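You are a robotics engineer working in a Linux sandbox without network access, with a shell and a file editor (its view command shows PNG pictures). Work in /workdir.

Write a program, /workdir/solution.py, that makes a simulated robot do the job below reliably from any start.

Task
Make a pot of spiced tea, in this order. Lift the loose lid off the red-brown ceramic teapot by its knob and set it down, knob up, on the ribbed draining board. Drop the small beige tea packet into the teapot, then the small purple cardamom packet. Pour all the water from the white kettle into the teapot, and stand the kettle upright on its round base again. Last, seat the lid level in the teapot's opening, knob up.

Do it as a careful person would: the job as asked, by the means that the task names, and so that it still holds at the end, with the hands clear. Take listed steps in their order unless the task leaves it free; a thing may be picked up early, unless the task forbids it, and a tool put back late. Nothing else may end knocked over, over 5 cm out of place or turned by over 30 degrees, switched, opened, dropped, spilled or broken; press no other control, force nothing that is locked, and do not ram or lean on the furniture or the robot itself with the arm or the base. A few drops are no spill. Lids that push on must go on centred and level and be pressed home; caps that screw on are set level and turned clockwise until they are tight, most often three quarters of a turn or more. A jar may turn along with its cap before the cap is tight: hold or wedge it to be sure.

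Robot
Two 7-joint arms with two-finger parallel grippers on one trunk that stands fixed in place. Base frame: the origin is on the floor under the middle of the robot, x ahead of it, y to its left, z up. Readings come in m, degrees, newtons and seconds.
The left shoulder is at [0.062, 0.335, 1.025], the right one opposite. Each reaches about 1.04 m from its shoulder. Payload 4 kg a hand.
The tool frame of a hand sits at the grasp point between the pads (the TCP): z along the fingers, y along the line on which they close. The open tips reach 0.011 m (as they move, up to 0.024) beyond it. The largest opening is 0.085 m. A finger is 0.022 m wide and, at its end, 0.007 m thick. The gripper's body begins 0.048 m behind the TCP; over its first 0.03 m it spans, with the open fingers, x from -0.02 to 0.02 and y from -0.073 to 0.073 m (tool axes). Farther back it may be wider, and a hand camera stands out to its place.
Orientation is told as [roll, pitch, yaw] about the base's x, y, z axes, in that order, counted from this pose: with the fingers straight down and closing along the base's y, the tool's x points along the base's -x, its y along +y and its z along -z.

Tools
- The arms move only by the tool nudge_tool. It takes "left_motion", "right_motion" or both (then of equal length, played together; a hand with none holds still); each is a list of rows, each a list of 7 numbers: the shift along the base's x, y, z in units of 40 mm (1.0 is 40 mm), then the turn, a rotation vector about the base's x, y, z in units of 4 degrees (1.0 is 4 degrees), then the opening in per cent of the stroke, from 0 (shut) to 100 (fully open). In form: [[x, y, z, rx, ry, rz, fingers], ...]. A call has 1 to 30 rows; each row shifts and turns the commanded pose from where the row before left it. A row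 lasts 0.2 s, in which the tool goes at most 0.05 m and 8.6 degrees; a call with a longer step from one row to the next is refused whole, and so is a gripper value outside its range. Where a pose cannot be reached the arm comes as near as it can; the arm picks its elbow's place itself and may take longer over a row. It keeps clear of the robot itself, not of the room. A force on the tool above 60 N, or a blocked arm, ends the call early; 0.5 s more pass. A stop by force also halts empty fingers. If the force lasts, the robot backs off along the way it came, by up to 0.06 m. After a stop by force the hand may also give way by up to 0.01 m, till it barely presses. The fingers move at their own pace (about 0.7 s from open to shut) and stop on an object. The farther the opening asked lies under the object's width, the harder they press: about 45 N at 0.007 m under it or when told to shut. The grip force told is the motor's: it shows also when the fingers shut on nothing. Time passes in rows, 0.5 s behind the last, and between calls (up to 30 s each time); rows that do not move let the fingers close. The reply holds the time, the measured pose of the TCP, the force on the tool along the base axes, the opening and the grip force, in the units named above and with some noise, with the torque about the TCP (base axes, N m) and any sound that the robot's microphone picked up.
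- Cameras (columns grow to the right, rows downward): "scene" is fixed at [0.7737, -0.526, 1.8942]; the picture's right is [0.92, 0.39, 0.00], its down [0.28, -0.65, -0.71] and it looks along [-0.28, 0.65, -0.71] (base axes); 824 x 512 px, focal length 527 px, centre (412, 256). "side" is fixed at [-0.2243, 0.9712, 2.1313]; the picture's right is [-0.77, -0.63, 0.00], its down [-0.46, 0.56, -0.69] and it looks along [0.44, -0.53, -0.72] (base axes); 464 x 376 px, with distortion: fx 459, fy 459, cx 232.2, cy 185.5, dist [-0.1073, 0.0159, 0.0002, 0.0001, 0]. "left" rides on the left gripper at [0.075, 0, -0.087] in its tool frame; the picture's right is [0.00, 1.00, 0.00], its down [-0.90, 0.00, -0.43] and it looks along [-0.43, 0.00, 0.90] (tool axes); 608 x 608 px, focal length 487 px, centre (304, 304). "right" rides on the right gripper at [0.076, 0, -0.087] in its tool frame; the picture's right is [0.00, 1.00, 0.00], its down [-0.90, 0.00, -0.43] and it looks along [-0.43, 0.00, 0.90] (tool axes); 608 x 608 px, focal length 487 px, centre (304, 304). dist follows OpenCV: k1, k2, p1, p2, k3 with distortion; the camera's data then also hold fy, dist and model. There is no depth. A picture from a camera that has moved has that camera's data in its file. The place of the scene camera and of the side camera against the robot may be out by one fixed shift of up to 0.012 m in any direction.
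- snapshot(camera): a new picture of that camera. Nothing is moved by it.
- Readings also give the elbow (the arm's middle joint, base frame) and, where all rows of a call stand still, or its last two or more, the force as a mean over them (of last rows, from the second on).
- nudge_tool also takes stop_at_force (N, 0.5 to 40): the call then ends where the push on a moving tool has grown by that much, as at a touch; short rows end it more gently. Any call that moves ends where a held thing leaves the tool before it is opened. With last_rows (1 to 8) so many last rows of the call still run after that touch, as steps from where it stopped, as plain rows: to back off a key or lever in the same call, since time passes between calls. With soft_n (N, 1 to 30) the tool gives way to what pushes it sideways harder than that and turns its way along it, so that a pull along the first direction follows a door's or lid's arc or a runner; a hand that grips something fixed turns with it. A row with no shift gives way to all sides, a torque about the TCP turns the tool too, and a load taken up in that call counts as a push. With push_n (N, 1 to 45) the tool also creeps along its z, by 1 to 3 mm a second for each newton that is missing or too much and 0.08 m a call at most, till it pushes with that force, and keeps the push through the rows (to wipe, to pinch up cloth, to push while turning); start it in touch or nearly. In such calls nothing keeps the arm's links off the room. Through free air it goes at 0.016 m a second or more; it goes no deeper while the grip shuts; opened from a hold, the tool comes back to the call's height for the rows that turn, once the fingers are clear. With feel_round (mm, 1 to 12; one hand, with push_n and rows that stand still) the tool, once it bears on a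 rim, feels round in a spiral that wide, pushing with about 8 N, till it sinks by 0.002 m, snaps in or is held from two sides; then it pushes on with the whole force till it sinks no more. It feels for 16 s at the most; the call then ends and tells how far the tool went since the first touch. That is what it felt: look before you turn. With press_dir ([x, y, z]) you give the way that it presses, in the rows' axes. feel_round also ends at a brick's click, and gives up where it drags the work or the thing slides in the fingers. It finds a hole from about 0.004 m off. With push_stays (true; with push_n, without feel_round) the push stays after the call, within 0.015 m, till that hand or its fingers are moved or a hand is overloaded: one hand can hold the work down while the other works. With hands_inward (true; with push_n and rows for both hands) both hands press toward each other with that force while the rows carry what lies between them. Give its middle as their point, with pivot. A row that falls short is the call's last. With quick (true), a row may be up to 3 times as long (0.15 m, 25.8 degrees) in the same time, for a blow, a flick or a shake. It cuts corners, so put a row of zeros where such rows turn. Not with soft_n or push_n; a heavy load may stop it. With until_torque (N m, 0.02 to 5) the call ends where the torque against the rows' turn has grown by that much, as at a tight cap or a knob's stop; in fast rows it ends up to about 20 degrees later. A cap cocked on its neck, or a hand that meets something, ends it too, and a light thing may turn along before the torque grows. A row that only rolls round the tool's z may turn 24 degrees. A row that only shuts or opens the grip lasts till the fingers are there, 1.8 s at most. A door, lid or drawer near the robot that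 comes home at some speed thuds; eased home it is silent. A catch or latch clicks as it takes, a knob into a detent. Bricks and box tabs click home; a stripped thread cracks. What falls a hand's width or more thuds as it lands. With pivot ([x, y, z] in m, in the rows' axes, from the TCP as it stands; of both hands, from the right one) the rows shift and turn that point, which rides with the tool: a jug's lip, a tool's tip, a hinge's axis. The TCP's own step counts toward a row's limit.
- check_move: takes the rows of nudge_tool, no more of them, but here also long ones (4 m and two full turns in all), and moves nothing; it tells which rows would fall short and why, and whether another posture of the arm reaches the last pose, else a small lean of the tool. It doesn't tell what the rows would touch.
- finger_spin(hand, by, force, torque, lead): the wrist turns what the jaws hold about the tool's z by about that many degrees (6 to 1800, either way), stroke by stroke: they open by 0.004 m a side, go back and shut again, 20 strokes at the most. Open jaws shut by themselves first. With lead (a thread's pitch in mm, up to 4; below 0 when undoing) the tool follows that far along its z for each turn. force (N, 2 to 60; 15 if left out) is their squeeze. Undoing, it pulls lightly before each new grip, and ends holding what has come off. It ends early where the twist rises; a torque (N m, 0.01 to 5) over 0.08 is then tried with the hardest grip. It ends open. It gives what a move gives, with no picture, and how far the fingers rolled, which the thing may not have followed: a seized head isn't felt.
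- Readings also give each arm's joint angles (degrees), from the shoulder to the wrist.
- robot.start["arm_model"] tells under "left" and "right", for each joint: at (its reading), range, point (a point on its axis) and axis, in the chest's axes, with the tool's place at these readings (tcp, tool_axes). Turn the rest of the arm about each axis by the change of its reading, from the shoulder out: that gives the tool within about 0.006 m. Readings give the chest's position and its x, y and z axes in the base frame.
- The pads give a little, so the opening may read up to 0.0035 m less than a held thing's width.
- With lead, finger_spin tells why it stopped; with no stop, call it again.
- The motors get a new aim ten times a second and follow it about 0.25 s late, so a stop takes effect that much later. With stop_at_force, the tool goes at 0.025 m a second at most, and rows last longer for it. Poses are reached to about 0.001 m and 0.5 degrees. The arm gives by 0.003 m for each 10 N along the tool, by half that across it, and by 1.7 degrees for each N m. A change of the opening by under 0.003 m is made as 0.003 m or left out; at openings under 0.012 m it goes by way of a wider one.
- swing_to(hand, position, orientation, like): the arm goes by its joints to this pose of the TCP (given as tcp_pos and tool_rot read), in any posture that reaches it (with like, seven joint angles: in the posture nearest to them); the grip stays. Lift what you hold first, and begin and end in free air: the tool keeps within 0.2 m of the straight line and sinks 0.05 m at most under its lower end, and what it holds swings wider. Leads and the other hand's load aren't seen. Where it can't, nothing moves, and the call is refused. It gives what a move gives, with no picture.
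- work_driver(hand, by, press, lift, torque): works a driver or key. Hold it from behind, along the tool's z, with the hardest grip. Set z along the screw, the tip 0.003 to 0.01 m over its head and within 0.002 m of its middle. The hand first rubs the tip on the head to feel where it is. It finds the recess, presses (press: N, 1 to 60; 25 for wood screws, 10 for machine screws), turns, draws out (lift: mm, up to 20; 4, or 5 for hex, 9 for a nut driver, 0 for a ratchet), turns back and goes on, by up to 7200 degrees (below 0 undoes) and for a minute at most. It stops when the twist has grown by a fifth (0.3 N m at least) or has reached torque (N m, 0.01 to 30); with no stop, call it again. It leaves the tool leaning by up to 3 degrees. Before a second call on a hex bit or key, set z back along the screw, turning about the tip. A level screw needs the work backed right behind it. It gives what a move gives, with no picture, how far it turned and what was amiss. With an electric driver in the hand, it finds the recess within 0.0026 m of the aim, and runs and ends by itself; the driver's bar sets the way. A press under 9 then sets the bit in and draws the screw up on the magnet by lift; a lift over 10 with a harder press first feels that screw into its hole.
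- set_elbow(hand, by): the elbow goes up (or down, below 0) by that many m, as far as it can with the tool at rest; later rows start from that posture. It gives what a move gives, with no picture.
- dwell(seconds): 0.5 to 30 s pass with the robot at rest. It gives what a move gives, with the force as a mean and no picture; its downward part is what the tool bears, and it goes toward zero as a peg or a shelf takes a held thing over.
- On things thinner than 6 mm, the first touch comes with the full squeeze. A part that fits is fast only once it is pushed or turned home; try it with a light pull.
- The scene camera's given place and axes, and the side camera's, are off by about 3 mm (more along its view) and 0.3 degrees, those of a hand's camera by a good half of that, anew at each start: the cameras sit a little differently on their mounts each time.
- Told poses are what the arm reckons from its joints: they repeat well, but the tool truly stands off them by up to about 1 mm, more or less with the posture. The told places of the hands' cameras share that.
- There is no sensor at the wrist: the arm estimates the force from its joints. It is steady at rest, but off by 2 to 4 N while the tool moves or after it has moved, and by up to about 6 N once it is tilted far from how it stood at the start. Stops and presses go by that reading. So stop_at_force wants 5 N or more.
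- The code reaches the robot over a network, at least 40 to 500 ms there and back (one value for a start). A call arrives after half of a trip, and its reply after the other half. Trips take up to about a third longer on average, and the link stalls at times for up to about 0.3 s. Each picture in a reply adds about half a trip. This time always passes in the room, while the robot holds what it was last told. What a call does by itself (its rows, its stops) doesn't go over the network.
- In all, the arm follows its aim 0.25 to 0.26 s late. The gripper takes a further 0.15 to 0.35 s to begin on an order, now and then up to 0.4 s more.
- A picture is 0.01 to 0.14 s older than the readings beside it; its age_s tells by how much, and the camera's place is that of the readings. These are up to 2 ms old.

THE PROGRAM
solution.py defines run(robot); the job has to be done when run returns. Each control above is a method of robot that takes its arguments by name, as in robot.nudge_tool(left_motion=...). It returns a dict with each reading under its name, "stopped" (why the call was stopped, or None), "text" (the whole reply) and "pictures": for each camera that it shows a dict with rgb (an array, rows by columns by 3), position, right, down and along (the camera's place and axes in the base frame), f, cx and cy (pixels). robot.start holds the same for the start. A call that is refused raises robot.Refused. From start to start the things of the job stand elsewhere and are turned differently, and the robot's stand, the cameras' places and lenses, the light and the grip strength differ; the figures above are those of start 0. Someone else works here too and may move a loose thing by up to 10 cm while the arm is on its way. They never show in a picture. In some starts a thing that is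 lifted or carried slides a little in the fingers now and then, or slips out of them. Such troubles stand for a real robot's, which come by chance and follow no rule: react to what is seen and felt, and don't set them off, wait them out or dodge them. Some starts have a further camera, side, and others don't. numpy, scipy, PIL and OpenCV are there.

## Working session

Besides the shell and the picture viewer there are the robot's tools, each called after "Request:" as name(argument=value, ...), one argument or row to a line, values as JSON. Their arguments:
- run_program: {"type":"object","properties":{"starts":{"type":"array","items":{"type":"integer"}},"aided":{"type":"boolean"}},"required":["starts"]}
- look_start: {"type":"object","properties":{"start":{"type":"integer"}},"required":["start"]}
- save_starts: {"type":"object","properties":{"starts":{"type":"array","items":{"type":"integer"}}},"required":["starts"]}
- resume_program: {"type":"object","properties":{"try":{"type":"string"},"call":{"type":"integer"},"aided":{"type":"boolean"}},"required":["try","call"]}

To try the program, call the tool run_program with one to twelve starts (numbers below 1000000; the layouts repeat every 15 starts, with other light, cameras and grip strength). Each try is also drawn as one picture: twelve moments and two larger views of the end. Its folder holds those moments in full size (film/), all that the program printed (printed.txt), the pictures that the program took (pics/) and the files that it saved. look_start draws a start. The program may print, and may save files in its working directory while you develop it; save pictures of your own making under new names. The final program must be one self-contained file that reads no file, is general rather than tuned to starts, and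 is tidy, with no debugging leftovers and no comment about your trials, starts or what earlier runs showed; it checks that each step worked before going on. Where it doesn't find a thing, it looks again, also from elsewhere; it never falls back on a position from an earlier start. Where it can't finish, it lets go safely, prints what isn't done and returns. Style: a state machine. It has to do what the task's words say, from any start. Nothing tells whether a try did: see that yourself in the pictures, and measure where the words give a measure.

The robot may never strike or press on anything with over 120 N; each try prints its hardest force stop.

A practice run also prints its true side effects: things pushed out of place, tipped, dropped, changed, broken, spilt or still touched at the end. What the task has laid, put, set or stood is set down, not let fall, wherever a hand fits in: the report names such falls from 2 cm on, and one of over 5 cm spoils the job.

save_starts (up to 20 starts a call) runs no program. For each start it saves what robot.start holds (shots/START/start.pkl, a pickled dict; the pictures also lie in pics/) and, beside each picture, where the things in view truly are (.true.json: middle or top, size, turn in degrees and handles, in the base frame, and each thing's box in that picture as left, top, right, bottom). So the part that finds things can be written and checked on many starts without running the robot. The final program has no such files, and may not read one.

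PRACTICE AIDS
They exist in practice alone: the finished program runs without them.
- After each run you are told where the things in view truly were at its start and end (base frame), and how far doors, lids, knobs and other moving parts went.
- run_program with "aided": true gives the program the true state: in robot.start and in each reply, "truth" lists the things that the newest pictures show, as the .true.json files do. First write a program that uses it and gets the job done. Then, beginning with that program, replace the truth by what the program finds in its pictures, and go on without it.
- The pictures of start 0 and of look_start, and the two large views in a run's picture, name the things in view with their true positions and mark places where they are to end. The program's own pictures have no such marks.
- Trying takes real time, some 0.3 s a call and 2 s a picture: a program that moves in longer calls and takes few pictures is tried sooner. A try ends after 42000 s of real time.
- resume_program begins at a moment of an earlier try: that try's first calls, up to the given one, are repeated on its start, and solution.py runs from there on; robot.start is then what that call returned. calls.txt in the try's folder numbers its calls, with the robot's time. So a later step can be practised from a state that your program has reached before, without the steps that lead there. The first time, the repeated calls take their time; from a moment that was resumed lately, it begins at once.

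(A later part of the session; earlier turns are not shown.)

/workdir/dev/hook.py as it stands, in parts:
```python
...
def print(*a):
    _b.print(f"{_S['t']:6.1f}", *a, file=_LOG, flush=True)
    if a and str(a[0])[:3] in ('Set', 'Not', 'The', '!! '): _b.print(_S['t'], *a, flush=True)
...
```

Request:
run_program(
  starts=[22,23,31,34,35,37,38,39,40,41,42,43],
  aided=true,
)

```text
start 22: the program ran to its end; ended at 289 s after 166 calls; force stops 0; side effects: none; picture: runs/016_start22/film.png
truly, at the start (base frame, m): teapot lid middle [0.423, 0.358, 1.039], turned 86.0 degrees; draining board top [0.6, 0.035, 0.918], turned 0.0 degrees; assam packet middle [0.541, 0.11, 0.925], turned -43.0 degrees; teapot middle [0.423, 0.354, 0.969], turned 86.0 degrees; cardamom packet middle [0.418, 0.093, 0.925], turned -98.0 degrees; kettle middle [0.79, 0.573, 1.024], turned -60.0 degrees; tap spout middle [0.736, -0.261, 1.179], turned to 0.0 degrees (shut 0.0, open 72.0); gas hob front left knob middle [0.334, 0.615, 0.93], turned to 0.0 degrees (shut 0.0, open 160.0)
truly, at the end (base frame, m): teapot lid middle [0.42, 0.358, 1.039], turned 81.0 degrees; draining board top [0.6, 0.035, 0.918], turned 0.0 degrees; teapot middle [0.423, 0.354, 0.969], turned 86.0 degrees; kettle middle [0.791, 0.573, 1.024], turned -60.0 degrees; gas hob front left knob middle [0.334, 0.615, 0.93], turned to 0.0 degrees (shut 0.0, open 160.0); tap spout middle [0.736, -0.261, 1.179], turned to 0.0 degrees (shut 0.0, open 72.0); gas hob back left knob middle [0.397, 0.714, 0.93], turned to 0.0 degrees (shut 0.0, open 160.0); oven temperature dial middle [0.191, 0.526, 0.812], turned to 0.0 degrees (shut 0.0, open 260.0)
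truly, parts that move: tap spout turns from 0 (shut) to 72 (open) degrees: 0 at the start, 0 to 0 on the way, 0 at the end; gas hob front left knob turns from 0 (shut) to 160 (open) degrees: 0 at the start, 0 to 0 on the way, 0 at the end; gas hob back left knob turns from 0 (shut) to 160 (open) degrees: 0 at the start, 0 to 0 on the way, 0 at the end; toaster lever slides from 0 (shut) to 68 (open) mm: -0 at the start, -0 to -0 on the way, -0 at the end; toaster cancel button slides from 0 (shut) to 2 (open) mm: -0 at the start, -0 to -0 on the way, -0 at the end; kettle lid turns from 0 (shut) to 82 (open) degrees: -0 at the start, -0 to -0 on the way, -0 at the end; corner cupboard drawer slides from 0 (shut) to 390 (open) mm: 0 at the start, 0 to 0 on the way, 0 at the end; oven temperature dial turns from 0 (shut) to 260 (open) degrees: 0 at the start, 0 to 0 on the way, 0 at the end
51.4 !! moved beige [0.541, 0.11, 0.925] -43.0 -> [0.572, 0.061, 0.925] -42.0 tilt 0 in grasp_packet
51.4 Setback while trying to take a packet: beige: moved by 0.058 m
248.0 !! moved beige [0.422, 0.367, 0.925] -87.0 -> [0.433, 0.363, 0.944] -97.0 tilt 13 in check_water
248.0 !! moved purple [0.422, 0.375, 0.939] -90.0 -> [0.435, 0.374, 0.956] -101.0 tilt 13 in check_water
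288.7 The tea is made.

start 23: the program ran to its end; ended at 277 s after 156 calls; force stops 0; side effects: none; picture: runs/016_start23/film.png
truly, at the start (base frame, m): teapot lid middle [0.466, 0.417, 1.039], turned -79.0 degrees; draining board top [0.6, 0.085, 0.918], turned 0.0 degrees; assam packet middle [0.461, 0.098, 0.925], turned 131.0 degrees; teapot middle [0.465, 0.421, 0.969], turned -79.0 degrees; cardamom packet middle [0.637, 0.113, 0.925], turned -102.0 degrees; kettle middle [0.79, 0.623, 1.024], turned -60.0 degrees; tap spout middle [0.736, -0.211, 1.179], turned to 0.0 degrees (shut 0.0, open 72.0)
truly, at the end (base frame, m): teapot lid middle [0.463, 0.417, 1.039], turned -78.0 degrees; draining board top [0.6, 0.085, 0.918], turned 0.0 degrees; teapot middle [0.465, 0.421, 0.969], turned -79.0 degrees; kettle middle [0.788, 0.622, 1.024], turned -59.0 degrees; gas hob front left knob middle [0.334, 0.665, 0.93], turned to 0.0 degrees (shut 0.0, open 160.0); tap spout middle [0.736, -0.211, 1.179], turned to 0.0 degrees (shut 0.0, open 72.0); oven temperature dial middle [0.191, 0.576, 0.812], turned to 0.0 degrees (shut 0.0, open 260.0)
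truly, parts that move: tap spout turns from 0 (shut) to 72 (open) degrees: 0 at the start, 0 to 0 on the way, 0 at the end; gas hob front left knob turns from 0 (shut) to 160 (open) degrees: 0 at the start, 0 to 0 on the way, 0 at the end; kettle switch turns from 0 (shut) to 14 (open) degrees: 0 at the start, 0 to 0 on the way, 0 at the end; toaster lever slides from 0 (shut) to 68 (open) mm: -0 at the start, -0 to -0 on the way, -0 at the end; kettle lid turns from 0 (shut) to 82 (open) degrees: -0 at the start, -0 to -0 on the way, -0 at the end; gas hob back left knob turns from 0 (shut) to 160 (open) degrees: 0 at the start, 0 to 0 on the way, 0 at the end; corner cupboard drawer slides from 0 (shut) to 390 (open) mm: 0 at the start, 0 to 0 on the way, 0 at the end; toaster browning dial turns from 0 (shut) to 250 (open) degrees: 100 at the start, 100 to 100 on the way, 100 at the end
238.8 !! moved purple [0.463, 0.433, 0.939] -169.0 -> [0.462, 0.419, 0.956] -173.0 tilt 11 in check_water
262.4 !! moved beige [0.468, 0.425, 0.925] 178.0 -> [0.467, 0.409, 0.944] 174.0 tilt 11 in seat_lid
277.0 The tea is made.

start 31: the program ran to its end; ended at 274 s after 166 calls; force stops 0; side effects: none; picture: runs/016_start31/film.png
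truly, at the start (base frame, m): teapot lid middle [0.463, 0.46, 1.039], turned -37.0 degrees; draining board top [0.6, 0.135, 0.918], turned 0.0 degrees; assam packet middle [0.711, 0.218, 0.925], turned 161.0 degrees; teapot middle [0.46, 0.462, 0.969], turned -37.0 degrees; cardamom packet middle [0.612, 0.12, 0.925], turned -77.0 degrees; kettle middle [0.79, 0.673, 1.024], turned -60.0 degrees; tap spout middle [0.736, -0.161, 1.179], turned to 0.0 degrees (shut 0.0, open 72.0)
truly, at the end (base frame, m): teapot lid middle [0.459, 0.459, 1.039], turned -37.0 degrees; draining board top [0.6, 0.135, 0.918], turned 0.0 degrees; teapot middle [0.46, 0.462, 0.969], turned -37.0 degrees; kettle middle [0.789, 0.672, 1.024], turned -59.0 degrees; tap spout middle [0.736, -0.161, 1.179], turned to 0.0 degrees (shut 0.0, open 72.0); gas hob front left knob middle [0.334, 0.715, 0.93], turned to 0.0 degrees (shut 0.0, open 160.0)
truly, parts that move: tap spout turns from 0 (shut) to 72 (open) degrees: 0 at the start, 0 to 0 on the way, 0 at the end; gas hob front left knob turns from 0 (shut) to 160 (open) degrees: 0 at the start, 0 to 0 on the way, 0 at the end; kettle switch turns from 0 (shut) to 14 (open) degrees: 0 at the start, 0 to 0 on the way, 0 at the end; toaster lever slides from 0 (shut) to 68 (open) mm: -0 at the start, -0 to -0 on the way, -0 at the end; kettle lid turns from 0 (shut) to 82 (open) degrees: -0 at the start, -0 to -0 on the way, -0 at the end; corner cupboard drawer slides from 0 (shut) to 390 (open) mm: 0 at the start, 0 to 0 on the way, 0 at the end; gas hob back left knob turns from 0 (shut) to 160 (open) degrees: 0 at the start, 0 to 0 on the way, 0 at the end; toaster browning dial turns from 0 (shut) to 250 (open) degrees: 100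 at the start, 100 to 100 on the way, 100 at the end
85.4 !! moved purple [0.612, 0.12, 0.925] -77.0 -> [0.6, 0.075, 0.925] -75.0 tilt 0 in grasp_packet
85.4 Setback while trying to take a packet: purple: moved by 0.043 m
238.2 !! moved beige [0.46, 0.466, 0.925] 92.0 -> [0.461, 0.467, 0.944] 125.0 tilt 12 in check_water
238.2 !! moved purple [0.462, 0.476, 0.939] -171.0 -> [0.457, 0.479, 0.956] -139.0 tilt 12 in check_water
274.3 The tea is made.

start 34: the program ran to its end; ended at 325 s after 156 calls; force stops 0; side effects: none; picture: runs/016_start34/film.png
truly, at the start (base frame, m): teapot lid middle [0.408, 0.417, 1.039], turned -166.0 degrees; draining board top [0.55, 0.135, 0.918], turned 0.0 degrees; assam packet middle [0.697, 0.054, 0.925], turned -151.0 degrees; teapot middle [0.411, 0.418, 0.969], turned -166.0 degrees; cardamom packet middle [0.418, 0.13, 0.925], turned 58.0 degrees; kettle middle [0.74, 0.673, 1.024], turned -60.0 degrees; tap spout middle [0.686, -0.161, 1.179], turned to 0.0 degrees (shut 0.0, open 72.0); cold tap middle [0.763, -0.235, 0.966], turned to 0.0 degrees (shut 0.0, open 80.0)
truly, at the end (base frame, m): teapot lid middle [0.406, 0.416, 1.039], turned -165.0 degrees; draining board top [0.55, 0.135, 0.918], turned 0.0 degrees; teapot middle [0.411, 0.418, 0.969], turned -166.0 degrees; kettle middle [0.74, 0.674, 1.024], turned -61.0 degrees; tap spout middle [0.686, -0.161, 1.179], turned to 0.0 degrees (shut 0.0, open 72.0); gas hob front left knob middle [0.284, 0.715, 0.93], turned to 0.0 degrees (shut 0.0, open 160.0); cold tap middle [0.763, -0.235, 0.966], turned to 0.0 degrees (shut 0.0, open 80.0)
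truly, parts that move: tap spout turns from 0 (shut) to 72 (open) degrees: 0 at the start, 0 to 0 on the way, 0 at the end; cold tap turns from 0 (shut) to 80 (open) degrees: 0 at the start, 0 to 0 on the way, 0 at the end; gas hob front left knob turns from 0 (shut) to 160 (open) degrees: 0 at the start, 0 to 0 on the way, 0 at the end; toaster lever slides from 0 (shut) to 68 (open) mm: -0 at the start, -0 to -0 on the way, -0 at the end; kettle switch turns from 0 (shut) to 14 (open) degrees: 0 at the start, 0 to 0 on the way, 0 at the end; corner cupboard drawer slides from 0 (shut) to 390 (open) mm: 0 at the start, 0 to 0 on the way, 0 at the end; kettle lid turns from 0 (shut) to 82 (open) degrees: -0 at the start, -0 to -0 on the way, -0 at the end; toaster browning dial turns from 0 (shut) to 250 (open) degrees: 100 at the start, 100 to 100 on the way, 100 at the end
277.4 !! moved beige [0.41, 0.423, 0.925] -177.0 -> [0.401, 0.417, 0.944] 148.0 tilt 14 in check_water
324.9 The tea is made.

start 35: the program ran to its end; ended at 310 s after 181 calls; force stops 0; side effects: none; picture: runs/016_start35/film.png
truly, at the start (base frame, m): teapot lid middle [0.398, 0.443, 1.039], turned -19.0 degrees; draining board top [0.55, 0.085, 0.918], turned 0.0 degrees; assam packet middle [0.602, 0.028, 0.925], turned -67.0 degrees; teapot middle [0.395, 0.444, 0.969], turned -19.0 degrees; cardamom packet middle [0.494, 0.089, 0.925], turned -25.0 degrees; kettle middle [0.74, 0.623, 1.024], turned -60.0 degrees; tap spout middle [0.686, -0.211, 1.179], turned to 0.0 degrees (shut 0.0, open 72.0); cold tap middle [0.763, -0.285, 0.966], turned to 0.0 degrees (shut 0.0, open 80.0)
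truly, at the end (base frame, m): teapot lid middle [0.395, 0.443, 1.039], turned -16.0 degrees; draining board top [0.55, 0.085, 0.918], turned 0.0 degrees; teapot middle [0.394, 0.443, 0.969], turned -19.0 degrees; kettle middle [0.739, 0.623, 1.024], turned -60.0 degrees; tap spout middle [0.686, -0.211, 1.179], turned to 0.0 degrees (shut 0.0, open 72.0); gas hob front left knob middle [0.284, 0.665, 0.93], turned to 0.0 degrees (shut 0.0, open 160.0); cold tap middle [0.763, -0.285, 0.966], turned to 0.0 degrees (shut 0.0, open 80.0); gas hob back left knob middle [0.347, 0.764, 0.93], turned to 0.0 degrees (shut 0.0, open 160.0)
truly, parts that move: tap spout turns from 0 (shut) to 72 (open) degrees: 0 at the start, 0 to 0 on the way, 0 at the end; cold tap turns from 0 (shut) to 80 (open) degrees: 0 at the start, 0 to 0 on the way, 0 at the end; gas hob front left knob turns from 0 (shut) to 160 (open) degrees: 0 at the start, 0 to 0 on the way, 0 at the end; kettle switch turns from 0 (shut) to 14 (open) degrees: 0 at the start, 0 to 0 on the way, 0 at the end; kettle lid turns from 0 (shut) to 82 (open) degrees: -0 at the start, -0 to -0 on the way, -0 at the end; toaster lever slides from 0 (shut) to 68 (open) mm: -0 at the start, -0 to -0 on the way, -0 at the end; gas hob back left knob turns from 0 (shut) to 160 (open) degrees: 0 at the start, 0 to 0 on the way, 0 at the end; corner cupboard drawer slides from 0 (shut) to 390 (open) mm: 0 at the start, 0 to 0 on the way, 0 at the end
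239.3 !! moved beige [0.395, 0.449, 0.925] -96.0 -> [0.393, 0.46, 0.944] -49.0 tilt 11 in check_water
239.3 !! moved purple [0.389, 0.454, 0.939] -90.0 -> [0.383, 0.459, 0.956] -43.0 tilt 11 in check_water
258.2 Setback while trying to take the lid by its knob: stopped in row 3 (left hand): the held thing left the tool; the commanded pose is now the measured one
274.8 !! moved lid [0.616, 0.169, 0.938] -16.0 -> [0.605, 0.101, 0.938] -16.0 tilt 0 in grasp_lid
274.8 Setback while trying to take the lid by its knob: lid: moved by 0.061 m
310.4 The tea is made.

start 37: the program ran to its end; ended at 300 s after 156 calls; force stops 0; side effects: none; picture: runs/016_start37/film.png
truly, at the start (base frame, m): teapot lid middle [0.423, 0.358, 1.039], turned 86.0 degrees; draining board top [0.6, 0.035, 0.918], turned 0.0 degrees; assam packet middle [0.541, 0.11, 0.925], turned -43.0 degrees; teapot middle [0.423, 0.354, 0.969], turned 86.0 degrees; cardamom packet middle [0.418, 0.093, 0.925], turned -98.0 degrees; kettle middle [0.79, 0.573, 1.024], turned -60.0 degrees; tap spout middle [0.736, -0.261, 1.179], turned to 0.0 degrees (shut 0.0, open 72.0); gas hob front left knob middle [0.334, 0.615, 0.93], turned to 0.0 degrees (shut 0.0, open 160.0)
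truly, at the end (base frame, m): teapot lid middle [0.42, 0.358, 1.039], turned 85.0 degrees; draining board top [0.6, 0.035, 0.918], turned 0.0 degrees; teapot middle [0.423, 0.354, 0.969], turned 86.0 degrees; cardamom packet middle [0.44, 0.342, 0.956], turned -144.0 degrees; kettle middle [0.79, 0.573, 1.024], turned -60.0 degrees; gas hob front left knob middle [0.334, 0.615, 0.93], turned to 0.0 degrees (shut 0.0, open 160.0); tap spout middle [0.736, -0.261, 1.179], turned to 0.0 degrees (shut 0.0, open 72.0); gas hob back left knob middle [0.397, 0.714, 0.93], turned to 0.0 degrees (shut 0.0, open 160.0); oven temperature dial middle [0.191, 0.526, 0.812], turned to 0.0 degrees (shut 0.0, open 260.0)
truly, parts that move: tap spout turns from 0 (shut) to 72 (open) degrees: 0 at the start, 0 to 0 on the way, 0 at the end; gas hob front left knob turns from 0 (shut) to 160 (open) degrees: 0 at the start, 0 to 0 on the way, 0 at the end; gas hob back left knob turns from 0 (shut) to 160 (open) degrees: 0 at the start, 0 to 0 on the way, 0 at the end; kettle switch turns from 0 (shut) to 14 (open) degrees: 0 at the start, 0 to 0 on the way, 0 at the end; toaster lever slides from 0 (shut) to 68 (open) mm: -0 at the start, -0 to -0 on the way, -0 at the end; kettle lid turns from 0 (shut) to 82 (open) degrees: -0 at the start, -0 to -0 on the way, -0 at the end; corner cupboard drawer slides from 0 (shut) to 390 (open) mm: 0 at the start, 0 to 0 on the way, 0 at the end; oven temperature dial turns from 0 (shut) to 260 (open) degrees: 0 at the start, 0 to 0 on the way, 0 at the end
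256.6 !! moved purple [0.432, 0.369, 0.939] -94.0 -> [0.44, 0.342, 0.956] -144.0 tilt 12 in check_water
299.6 The tea is made.

start 38: the program ran to its end; ended at 317 s after 156 calls; force stops 0; side effects: none; picture: runs/016_start38/film.png
truly, at the start (base frame, m): teapot lid middle [0.466, 0.417, 1.039], turned -79.0 degrees; draining board top [0.6, 0.085, 0.918], turned 0.0 degrees; assam packet middle [0.461, 0.098, 0.925], turned 131.0 degrees; teapot middle [0.465, 0.421, 0.969], turned -79.0 degrees; cardamom packet middle [0.637, 0.113, 0.925], turned -102.0 degrees; kettle middle [0.79, 0.623, 1.024], turned -60.0 degrees; tap spout middle [0.736, -0.211, 1.179], turned to 0.0 degrees (shut 0.0, open 72.0); gas hob front left knob middle [0.334, 0.665, 0.93], turned to 0.0 degrees (shut 0.0, open 160.0)
truly, at the end (base frame, m): teapot lid middle [0.463, 0.418, 1.039], turned -78.0 degrees; draining board top [0.6, 0.085, 0.918], turned 0.0 degrees; teapot middle [0.465, 0.421, 0.969], turned -79.0 degrees; cardamom packet middle [0.476, 0.436, 0.956], turned -179.0 degrees; kettle middle [0.79, 0.624, 1.024], turned -60.0 degrees; gas hob front left knob middle [0.334, 0.665, 0.93], turned to 0.0 degrees (shut 0.0, open 160.0); tap spout middle [0.736, -0.211, 1.179], turned to 0.0 degrees (shut 0.0, open 72.0); oven temperature dial middle [0.191, 0.576, 0.812], turned to 0.0 degrees (shut 0.0, open 260.0)
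truly, parts that move: tap spout turns from 0 (shut) to 72 (open) degrees: 0 at the start, 0 to 0 on the way, 0 at the end; gas hob front left knob turns from 0 (shut) to 160 (open) degrees: 0 at the start, 0 to 0 on the way, 0 at the end; kettle switch turns from 0 (shut) to 14 (open) degrees: 0 at the start, 0 to 0 on the way, 0 at the end; toaster lever slides from 0 (shut) to 68 (open) mm: -0 at the start, -0 to -0 on the way, -0 at the end; kettle lid turns from 0 (shut) to 82 (open) degrees: -0 at the start, -0 to -0 on the way, -0 at the end; gas hob back left knob turns from 0 (shut) to 160 (open) degrees: 0 at the start, 0 to 0 on the way, 0 at the end; corner cupboard drawer slides from 0 (shut) to 390 (open) mm: 0 at the start, 0 to 0 on the way, 0 at the end; toaster browning dial turns from 0 (shut) to 250 (open) degrees: 100 at the start, 100 to 100 on the way, 100 at the end
219.2 !! moved purple [0.471, 0.427, 0.948] 175.0 -> [0.476, 0.436, 0.956] -179.0 tilt 10 in pour
317.2 The tea is made.

start 39: the program ran to its end; ended at 314 s after 191 calls; force stops 0; side effects: none; picture: runs/016_start39/film.png
truly, at the start (base frame, m): teapot lid middle [0.379, 0.361, 1.039], turned -8.0 degrees; draining board top [0.55, 0.085, 0.918], turned 0.0 degrees; assam packet middle [0.486, 0.129, 0.925], turned -50.0 degrees; teapot middle [0.375, 0.361, 0.969], turned -8.0 degrees; cardamom packet middle [0.429, -0.004, 0.925], turned -23.0 degrees; kettle middle [0.74, 0.623, 1.024], turned -60.0 degrees; tap spout middle [0.686, -0.211, 1.179], turned to 0.0 degrees (shut 0.0, open 72.0); cold tap middle [0.763, -0.285, 0.966], turned to 0.0 degrees (shut 0.0, open 80.0); gas hob front left knob middle [0.284, 0.665, 0.93], turned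 to 0.0 degrees (shut 0.0, open 160.0)
truly, at the end (base frame, m): teapot lid middle [0.375, 0.361, 1.039], turned -9.0 degrees; draining board top [0.55, 0.085, 0.918], turned 0.0 degrees; teapot middle [0.375, 0.361, 0.969], turned -8.0 degrees; kettle middle [0.737, 0.622, 1.024], turned -58.0 degrees; tap spout middle [0.686, -0.211, 1.179], turned to 0.0 degrees (shut 0.0, open 72.0); gas hob front left knob middle [0.284, 0.665, 0.93], turned to 0.0 degrees (shut 0.0, open 160.0); cold tap middle [0.763, -0.285, 0.966], turned to 0.0 degrees (shut 0.0, open 80.0); gas hob back left knob middle [0.347, 0.764, 0.93], turned to 0.0 degrees (shut 0.0, open 160.0)
truly, parts that move: tap spout turns from 0 (shut) to 72 (open) degrees: 0 at the start, 0 to 0 on the way, 0 at the end; cold tap turns from 0 (shut) to 80 (open) degrees: 0 at the start, 0 to 0 on the way, 0 at the end; gas hob front left knob turns from 0 (shut) to 160 (open) degrees: 0 at the start, 0 to 0 on the way, 0 at the end; toaster lever slides from 0 (shut) to 68 (open) mm: -0 at the start, -0 to -0 on the way, -0 at the end; kettle switch turns from 0 (shut) to 14 (open) degrees: 0 at the start, 0 to 0 on the way, 0 at the end; corner cupboard drawer slides from 0 (shut) to 390 (open) mm: 0 at the start, 0 to 0 on the way, 0 at the end; toaster cancel button slides from 0 (shut) to 2 (open) mm: -0 at the start, -0 to -0 on the way, -0 at the end; oven temperature dial turns from 0 (shut) to 260 (open) degrees: 0 at the start, 0 to 0 on the way, 0 at the end
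64.3 Setback while trying to drop the packet into the teapot: teapot: not under the hand
73.0 Setback while trying to drop the packet into the teapot: teapot: not under the hand
81.3 Setback while trying to drop the packet into the teapot: teapot: not under the hand
89.8 Setback while trying to drop the packet into the teapot: teapot: not under the hand
131.2 Setback while trying to drop the packet into the teapot: teapot: not under the hand
274.5 !! moved purple [0.382, 0.372, 0.939] -21.0 -> [0.391, 0.372, 0.957] -17.0 tilt 5 in check_water
313.8 The tea is made.

start 40: the program ran to its end; ended at 374 s after 182 calls; force stops 0; side effects: none; picture: runs/016_start40/film.png
truly, at the start (base frame, m): teapot lid middle [0.439, 0.45, 1.039], turned 74.0 degrees; draining board top [0.55, 0.085, 0.918], turned 0.0 degrees; assam packet middle [0.744, 0.214, 0.925], turned -121.0 degrees; teapot middle [0.438, 0.447, 0.969], turned 74.0 degrees; cardamom packet middle [0.511, 0.152, 0.925], turned 11.0 degrees; kettle middle [0.74, 0.623, 1.024], turned -60.0 degrees; tap spout middle [0.686, -0.211, 1.179], turned to 0.0 degrees (shut 0.0, open 72.0); cold tap middle [0.763, -0.285, 0.966], turned to 0.0 degrees (shut 0.0, open 80.0)
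truly, at the end (base frame, m): teapot lid middle [0.436, 0.45, 1.039], turned 75.0 degrees; draining board top [0.55, 0.085, 0.918], turned 0.0 degrees; teapot middle [0.438, 0.447, 0.969], turned 74.0 degrees; kettle middle [0.739, 0.624, 1.024], turned -60.0 degrees; tap spout middle [0.686, -0.211, 1.179], turned to 0.0 degrees (shut 0.0, open 72.0); gas hob front left knob middle [0.284, 0.665, 0.93], turned to 0.0 degrees (shut 0.0, open 160.0); cold tap middle [0.763, -0.285, 0.966], turned to 0.0 degrees (shut 0.0, open 80.0); gas hob back left knob middle [0.347, 0.764, 0.93], turned to 0.0 degrees (shut 0.0, open 160.0)
truly, parts that move: tap spout turns from 0 (shut) to 72 (open) degrees: 0 at the start, 0 to 0 on the way, 0 at the end; cold tap turns from 0 (shut) to 80 (open) degrees: 0 at the start, 0 to 0 on the way, 0 at the end; gas hob front left knob turns from 0 (shut) to 160 (open) degrees: 0 at the start, 0 to 0 on the way, 0 at the end; kettle switch turns from 0 (shut) to 14 (open) degrees: 0 at the start, 0 to 0 on the way, 0 at the end; kettle lid turns from 0 (shut) to 82 (open) degrees: -0 at the start, -0 to -0 on the way, -0 at the end; toaster lever slides from 0 (shut) to 68 (open) mm: -0 at the start, -0 to -0 on the way, -0 at the end; gas hob back left knob turns from 0 (shut) to 160 (open) degrees: 0 at the start, 0 to 0 on the way, 0 at the end; toaster browning dial turns from 0 (shut) to 250 (open) degrees: 100 at the start, 100 to 100 on the way, 100 at the end
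326.6 !! moved purple [0.45, 0.458, 0.939] -98.0 -> [0.462, 0.448, 0.955] -111.0 tilt 11 in check_water
373.5 The tea is made.

start 41: the program ran to its end; ended at 316 s after 182 calls; force stops 0; side effects: none; picture: runs/016_start41/film.png
truly, at the start (base frame, m): teapot lid middle [0.489, 0.495, 1.039], turned 107.0 degrees; draining board top [0.6, 0.085, 0.918], turned 0.0 degrees; assam packet middle [0.712, 0.229, 0.925], turned 179.0 degrees; teapot middle [0.49, 0.492, 0.969], turned 107.0 degrees; cardamom packet middle [0.571, 0.223, 0.925], turned -14.0 degrees; kettle middle [0.79, 0.623, 1.024], turned -60.0 degrees; tap spout middle [0.736, -0.211, 1.179], turned to 0.0 degrees (shut 0.0, open 72.0)
truly, at the end (base frame, m): teapot lid middle [0.486, 0.496, 1.039], turned 105.0 degrees; draining board top [0.6, 0.085, 0.918], turned 0.0 degrees; teapot middle [0.49, 0.492, 0.969], turned 107.0 degrees; kettle middle [0.79, 0.623, 1.024], turned -59.0 degrees; gas hob front left knob middle [0.334, 0.665, 0.93], turned to 0.0 degrees (shut 0.0, open 160.0); tap spout middle [0.736, -0.211, 1.179], turned to 0.0 degrees (shut 0.0, open 72.0); oven temperature dial middle [0.191, 0.576, 0.812], turned to 0.0 degrees (shut 0.0, open 260.0)
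truly, parts that move: tap spout turns from 0 (shut) to 72 (open) degrees: 0 at the start, 0 to 0 on the way, 0 at the end; gas hob front left knob turns from 0 (shut) to 160 (open) degrees: 0 at the start, 0 to 0 on the way, 0 at the end; kettle switch turns from 0 (shut) to 14 (open) degrees: 0 at the start, 0 to 0 on the way, 0 at the end; kettle lid turns from 0 (shut) to 82 (open) degrees: -0 at the start, -0 to -0 on the way, -0 at the end; gas hob back left knob turns from 0 (shut) to 160 (open) degrees: 0 at the start, 0 to 0 on the way, 0 at the end; toaster lever slides from 0 (shut) to 68 (open) mm: -0 at the start, -0 to -0 on the way, -0 at the end; gas hob back right knob turns from 0 (shut) to 160 (open) degrees: 0 at the start, 0 to 0 on the way, 0 at the end; corner cupboard drawer slides from 0 (shut) to 390 (open) mm: 0 at the start, 0 to 0 on the way, 0 at the end
47.3 !! moved beige [0.712, 0.229, 0.925] 179.0 -> [0.66, 0.205, 0.925] 173.0 tilt 0 in grasp_packet
47.3 Setback while trying to take a packet: beige: moved by 0.057 m
60.1 !! moved beige [0.66, 0.205, 0.925] 173.0 -> [0.643, 0.197, 0.925] 173.0 tilt 0 in grasp_packet
208.6 !! moved purple [0.475, 0.498, 0.946] -161.0 -> [0.468, 0.485, 0.955] -152.0 tilt 14 in pour
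256.0 !! moved beige [0.488, 0.503, 0.925] 2.0 -> [0.481, 0.491, 0.944] 10.0 tilt 14 in check_water
275.6 Setback while trying to seat the lid in the teapot: stopped in row 4 (left hand): the held thing left the tool; the commanded pose is now the measured one
315.6 The tea is made.

start 42: the program ran to its end; ended at 297 s after 166 calls; force stops 0; side effects: none; picture: runs/016_start42/film.png
truly, at the start (base frame, m): teapot lid middle [0.463, 0.433, 1.039], turned -109.0 degrees; draining board top [0.6, 0.085, 0.918], turned 0.0 degrees; assam packet middle [0.788, 0.081, 0.925], turned 56.0 degrees; teapot middle [0.464, 0.436, 0.969], turned -109.0 degrees; cardamom packet middle [0.488, 0.134, 0.925], turned 82.0 degrees; kettle middle [0.79, 0.623, 1.024], turned -60.0 degrees; tap spout middle [0.736, -0.211, 1.179], turned to 0.0 degrees (shut 0.0, open 72.0); gas hob front left knob middle [0.334, 0.665, 0.93], turned to 0.0 degrees (shut 0.0, open 160.0)
truly, at the end (base frame, m): teapot lid middle [0.46, 0.434, 1.039], turned -108.0 degrees; draining board top [0.6, 0.085, 0.918], turned 0.0 degrees; teapot middle [0.464, 0.436, 0.969], turned -109.0 degrees; cardamom packet middle [0.46, 0.411, 0.956], turned -174.0 degrees; kettle middle [0.79, 0.626, 1.024], turned -61.0 degrees; gas hob front left knob middle [0.334, 0.665, 0.93], turned to 0.0 degrees (shut 0.0, open 160.0); tap spout middle [0.736, -0.211, 1.179], turned to 0.0 degrees (shut 0.0, open 72.0); oven temperature dial middle [0.191, 0.576, 0.812], turned to 0.0 degrees (shut 0.0, open 260.0)
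truly, parts that move: tap spout turns from 0 (shut) to 72 (open) degrees: 0 at the start, 0 to 0 on the way, 0 at the end; gas hob front left knob turns from 0 (shut) to 160 (open) degrees: 0 at the start, 0 to 0 on the way, 0 at the end; kettle switch turns from 0 (shut) to 14 (open) degrees: 0 at the start, 0 to 0 on the way, 0 at the end; toaster lever slides from 0 (shut) to 68 (open) mm: -0 at the start, -0 to -0 on the way, -0 at the end; kettle lid turns from 0 (shut) to 82 (open) degrees: -0 at the start, -0 to -0 on the way, -0 at the end; gas hob back left knob turns from 0 (shut) to 160 (open) degrees: 0 at the start, 0 to 0 on the way, 0 at the end; corner cupboard drawer slides from 0 (shut) to 390 (open) mm: 0 at the start, 0 to 0 on the way, 0 at the end; oven temperature dial turns from 0 (shut) to 260 (open) degrees: 0 at the start, 0 to 0 on the way, 0 at the end
50.6 !! moved beige [0.788, 0.081, 0.925] 56.0 -> [0.765, 0.133, 0.925] 57.0 tilt 0 in grasp_packet
50.6 Setback while trying to take a packet: beige: moved by 0.057 m
256.6 !! moved beige [0.463, 0.442, 0.925] -5.0 -> [0.455, 0.423, 0.944] -86.0 tilt 12 in check_water
256.6 !! moved purple [0.472, 0.444, 0.939] -93.0 -> [0.46, 0.411, 0.956] -174.0 tilt 12 in check_water
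296.7 The tea is made.

start 43: the program ran to its end; ended at 296 s after 157 calls; force stops 0; side effects: none; picture: runs/016_start43/film.png
truly, at the start (base frame, m): teapot lid middle [0.35, 0.426, 1.039], turned -96.0 degrees; draining board top [0.5, 0.085, 0.918], turned 0.0 degrees; assam packet middle [0.41, 0.086, 0.925], turned 25.0 degrees; teapot middle [0.35, 0.43, 0.969], turned -96.0 degrees; cardamom packet middle [0.484, 0.202, 0.925], turned 171.0 degrees; kettle middle [0.69, 0.623, 1.024], turned -60.0 degrees; tap spout middle [0.636, -0.211, 1.179], turned to 0.0 degrees (shut 0.0, open 72.0); cold tap middle [0.713, -0.285, 0.966], turned to 0.0 degrees (shut 0.0, open 80.0); hot tap middle [0.713, -0.155, 0.966], turned to 0.0 degrees (shut 0.0, open 80.0); sink plug middle [0.68, -0.11, 0.933], turned 0.0 degrees
truly, at the end (base frame, m): teapot lid middle [0.346, 0.427, 1.039], turned -102.0 degrees; draining board top [0.5, 0.085, 0.918], turned 0.0 degrees; teapot middle [0.349, 0.429, 0.969], turned -97.0 degrees; cardamom packet middle [0.354, 0.406, 0.956], turned -135.0 degrees; kettle middle [0.694, 0.623, 1.024], turned -58.0 degrees; tap spout middle [0.636, -0.211, 1.179], turned to 0.0 degrees (shut 0.0, open 72.0); gas hob front left knob middle [0.234, 0.665, 0.93], turned to 0.0 degrees (shut 0.0, open 160.0); cold tap middle [0.713, -0.285, 0.966], turned to 0.0 degrees (shut 0.0, open 80.0); hot tap middle [0.713, -0.155, 0.966], turned to 0.0 degrees (shut 0.0, open 80.0); sink plug middle [0.68, -0.11, 0.933], turned 0.0 degrees; gas hob back left knob middle [0.297, 0.764, 0.93], turned to 0.0 degrees (shut 0.0, open 160.0)
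truly, parts that move: tap spout turns from 0 (shut) to 72 (open) degrees: 0 at the start, 0 to 0 on the way, 0 at the end; cold tap turns from 0 (shut) to 80 (open) degrees: 0 at the start, 0 to 0 on the way, 0 at the end; hot tap turns from 0 (shut) to 80 (open) degrees: 0 at the start, 0 to 0 on the way, 0 at the end; gas hob front left knob turns from 0 (shut) to 160 (open) degrees: 0 at the start, 0 to 0 on the way, 0 at the end; kettle switch turns from 0 (shut) to 14 (open) degrees: 0 at the start, 0 to 0 on the way, 0 at the end; toaster lever slides from 0 (shut) to 68 (open) mm: -0 at the start, -0 to -0 on the way, -0 at the end; kettle lid turns from 0 (shut) to 82 (open) degrees: -0 at the start, -0 to -0 on the way, -0 at the end; gas hob back left knob turns from 0 (shut) to 160 (open) degrees: 0 at the start, 0 to 0 on the way, 0 at the end
255.5 !! moved beige [0.35, 0.434, 0.925] 2.0 -> [0.359, 0.418, 0.944] -114.0 tilt 13 in check_water
255.5 !! moved purple [0.359, 0.436, 0.939] -17.0 -> [0.354, 0.406, 0.955] -134.0 tilt 13 in check_water
296.2 The tea is made.
```

```bash
cd /workdir; for s in 22 23 31 34 35 37 38 39 40 41 42 43; do echo == $s; grep -E " tilt (60|81|108) w" runs/016_start$s/log.txt | cut -c10-150; done; grep -c hook runs/016_*/log.txt | tr '\n' ' '
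```

```text
== 22
 #41 tilt 60 w 0.0223 true [-0.5 -0.2  2.1] [-0.9  0.4  1. ] lip [ 1.  -2.6 -0.6] lip-mouth [-8.4  0.3 68.6]
 #44 tilt 81 w 0.0223 true [-0.3 -0.3  2.7] [-1.   1.1  1.2] lip [ 1.5 -3.2  1.2] lip-mouth [-3.5  3.4 13.7]
 #47 tilt 108 w 0.0229 true [-0.4  0.7  1.6] [-0.7  1.   0.8] lip [ 1.4 -2.7  2.1] lip-mouth [-1.1  3.8  5.9]
== 23
 #39 tilt 60 w 0.0228 true [-0.5 -4.4  4. ] [-4.3  0.1 -0.9] lip [ 0.6 11.4 -3.8] lip-mouth [ -9.9 -11.7  68.5]
 #42 tilt 81 w 0.0228 true [-1.5 -4.3  4.7] [-4.2  1.1 -0.2] lip [ 2.5  8.9 -0.8] lip-mouth [-6.4 -9.  13.7]
 #45 tilt 108 w 0.0228 true [-1.4 -3.8  4.4] [-4.3  1.1 -0.8] lip [ 2.5 10.7 -0.5] lip-mouth [-4.5 -9.4  7.1]
== 31
 #41 tilt 60 w 0.0225 true [-0.5 -3.1  3.2] [-2.3  0.5  0.4] lip [ 1.   3.7 -1.6] lip-mouth [-10.7  -5.9  66.6]
 #44 tilt 81 w 0.0225 true [-1.  -2.3  3.6] [-2.1  0.7 -0.1] lip [ 1.7  4.4 -1. ] lip-mouth [-5.3 -4.1 12.7]
 #47 tilt 108 w 0.0229 true [-0.6 -2.9  3.2] [-2.3  1.  -0.1] lip [1.5 5.4 0.3] lip-mouth [-3.2 -4.2  6. ]
== 34
 #39 tilt 60 w 0.0224 true [-0.8 -0.7  1.9] [-2.2  0.7 -0.2] lip [1.5 3.6 0.8] lip-mouth [-17.   -4.   63.7]
 #42 tilt 81 w 0.0228 true [-1.2 -0.6  1.5] [-2.4  0.8 -0.5] lip [1.9 4.5 1.4] lip-mouth [-15.6  -3.9  11.6]
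 #45 tilt 108 w 0.0232 true [-1.  -0.3  2.3] [-3.1  2.7 -1. ] lip [3.7 6.8 7.1] lip-mouth [-7.6 -6.   9.6]
== 35
 #39 tilt 60 w 0.0228 true [-1.5 -5.6  5.1] [-7.2  0.5 -2.5] lip [ 2.4 20.7 -4.3] lip-mouth [ -9.5 -19.7  70.7]
 #42 tilt 81 w 0.0228 true [-1.5 -6.1  5.5] [-7.4  1.1 -2.3] lip [ 2.9 20.8 -2.7] lip-mouth [ -3.9 -20.7  15.5]
 #45 tilt 108 w 0.0228 true [-1.8 -6.1  5.9] [-7.3  1.4 -2.3] lip [ 3.4 20.7 -2. ] lip-mouth [ -1.5 -19.2   7.6]
== 37
 #39 tilt 60 w 0.0224 true [-0.5  0.2  2.5] [-2.4  0.5  1.3] lip [ 1.1 -2.5 -0.3] lip-mouth [-4.7  1.4 70.7]
 #42 tilt 81 w 0.0227 true [-0.1  0.1  2.9] [-2.6  1.2  1.3] lip [ 1.3 -2.4  1.7] lip-mouth [ 0.4  1.3 14.8]
 #45 tilt 108 w 0.0227 true [-0.5  0.2  3.2] [-2.9  1.6  1. ] lip [ 2.  -1.   2.5] lip-mouth [1.6 1.8 4.7]
== 38
 #39 tilt 60 w 0.0224 true [-0.1 -1.1  2.3] [-2.6  0.7  2. ] lip [ 1.  -3.4  0.6] lip-mouth [-7.4  4.2 69.2]
 #42 tilt 81 w 0.0229 true [-0.4 -1.1  2.8] [-2.6  1.   1.7] lip [ 1.5 -2.7  1.1] lip-mouth [-3.8  2.3 13.8]
 #45 tilt 108 w 0.0229 true [-0.6 -1.1  3.1] [-2.8  1.4  1.5] lip [ 2.  -1.7  2. ] lip-mouth [-0.   1.3  5.2]
== 39
 #49 tilt 60 w 0.0223 true [-0.  -1.   1.6] [-2.3  0.7  2.4] lip [ 0.9 -5.4  1. ] lip-mouth [-8.5  5.5 69. ]
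 #52 tilt 81 w 0.0223 true [-0.9 -0.4  2.8] [-2.   1.1  1.9] lip [ 2.1 -4.5  1.3] lip-mouth [-1.7  4.1 14.6]
 #55 tilt 108 w 0.0228 true [-0.4 -0.6  3. ] [-2.2  1.3  2.1] lip [ 1.9 -4.8  1.8] lip-mouth [-0.9  4.2  5.5]
== 40
 #39 tilt 60 w 0.0223 true [-0.3 -0.7  3.3] [-2.4  0.6  1.2] lip [ 1.  -1.3 -1.1] lip-mouth [-5.9  1.  70.7]
 #42 tilt 81 w 0.0223 true [-0.2 -0.1  3. ] [-2.3  1.1  1.1] lip [ 1.3 -1.5  1. ] lip-mouth [ 0.3  2.3 13.6]
 #45 tilt 108 w 0.0235 true [-0.3  4.   1.8] [-2.6  2.8 -1.4] lip [3.  3.6 8.2] lip-mouth [ 6.9 -3.2  2.5]
== 41
 #41 tilt 60 w 0.0225 true [-0.9 -0.2  2.3] [-0.5  0.6  0.2] lip [ 1.5 -0.  -0.2] lip-mouth [-10.3  -0.9  67.8]
 #44 tilt 81 w 0.0227 true [-0.4 -0.2  2.7] [-0.5  1.1  0.2] lip [ 1.4 -0.   1.1] lip-mouth [-6.   0.3 13.8]
 #47 tilt 108 w 0.0227 true [-0.5 -0.3  2.9] [-0.5  1.3 -0.1] lip [1.7 1.  1.6] lip-mouth [-3.5 -1.5  7.2]
== 42
 #41 tilt 60 w 0.0223 true [-0.6 -0.5  0.7] [ 0.6  0.3 -0.3] lip [0.8 1.1 0.2] lip-mouth [-8.9 -2.1 67. ]
 #44 tilt 81 w 0.0223 true [-0.3 -0.5  1.1] [ 0.5  0.7 -0.5] lip [0.9 2.  1.2] lip-mouth [-3.1 -2.2 13.6]
 #47 tilt 108 w 0.0223 true [-0.5 -0.3  1. ] [ 0.6  1.  -0.5] lip [1.4 1.7 2.3] lip-mouth [-1.  -1.3  6. ]
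== 43
 #39 tilt 60 w 0.0224 true [-0.7 -0.3  1.4] [ 0.5  0.2 -0.3] lip [ 0.9  0.8 -0.6] lip-mouth [-8.9 -1.7 68.3]
 #42 tilt 81 w 0.0224 true [-0.6 -0.5  1.5] [ 0.2  0.8 -0.2] lip [1.4 0.8 1.4] lip-mouth [-0.3  0.3 14.6]
 #45 tilt 108 w 0.0227 true [-0.5  3.3 -1.1] [ 0.9  1.8 -1. ] lip [ 2.2 -0.5  7.4] lip-mouth [4.8 1.3 4.3]
runs/016_start22/log.txt:0 runs/016_start23/log.txt:0 runs/016_start31/log.txt:0 runs/016_start34/log.txt:0 runs/016_start35/log.txt:0 runs/016_start37/log.txt:0 runs/016_start38/log.txt:0 runs/016_start39/log.txt:0 runs/016_start40/log.txt:0 runs/016_start41/log.txt:0 runs/016_start42/log.txt:0 runs/016_start43/log.txt:0 
```

```bash
cd /workdir && grep -h stands runs/016_*/log.txt | awk '{print $4}' | sort -n | head -14 | tr '\n' ' '; echo; grep -h afar runs/016_*/log.txt | grep -v new | python3 -c "
import sys,re
import numpy as np
n=0;none=0;E=[]
for l in sys.stdin:
    n+=1;v=re.findall(r\"'(\w+)': '\[([^\]]*)\]'\",l)
    if not v: none+=1
    E+=[(round(float(np.linalg.norm([float(x) for x in b.split()])),1),a) for a,b in v]
print(n,none,len(E),sorted(E)[-10:])"; echo; sed -n '/25[0-9]\..*GRASP_LID\|24[0-9]\..*GRASP_LID/,$p' runs/016_start35/log.txt | grep -v swing | cut -c1-190 | head -22; echo; sed -n '/SEAT_LID/,$p' runs/016_start41/log.txt | grep -v swing | cut -c1-190 | head -16
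```

```text
0.18 0.21 0.21 0.22 0.22 0.23 0.23 0.27 0.32 0.33 0.34 0.36 0.38 0.39 
60 0 120 [(1.4, 'scene'), (1.5, 'scene'), (1.5, 'side'), (1.9, 'side'), (2.0, 'scene'), (2.2, 'scene'), (3.3, 'side'), (4.0, 'side'), (4.3, 'scene'), (5.8, 'scene')]


 273.9 SEAT_LID
 275.6    stop nudge_tool stopped in row 4 (left hand): the held thing left the tool; the commanded pose is now the  F [0.1, -2.0, 1.1] p [0.5576, 0.0881, 1.1193] w 0.0
 275.6 Setback while trying to seat the lid in the teapot: stopped in row 4 (left hand): the held thing left the tool; the commanded pose is now the measured one
 279.8 GRASP_LID
 282.7    #59 see lid [-2.   1.8  4.1]
 290.0    #60 see lid [-0.2  0.8  1.3]
 291.5    #61 see lid [-0.4  0.5  0.8]
 296.7    #62 held lid [-0.8  0.1 50.3] err [-0.6  0.   0.4] w 0.0192 27.9
 296.7 SEAT_LID
 301.3    #63 held lid [-1.3  0.4 50.5] err [-1.4 -0.6  0.2] w 0.0192 27.7
 301.3    #63 see teapot [-3.9 -0.7  0. ]
 306.7    lowered True [ 0.4  0.8 -0.1]
 306.7    #64 held lid [-1.3  0.4 50.5] err [-0.5 -0.3 -0.1] w 0.0192 28.1
 306.7    #64 stands 0.58 seen 0.71 [ 3.4 -0.   0.1]
 310.4 CHECK_SEATED_LID
 311.4    #65 see teapot [-0.7 -0.6  0. ]
```

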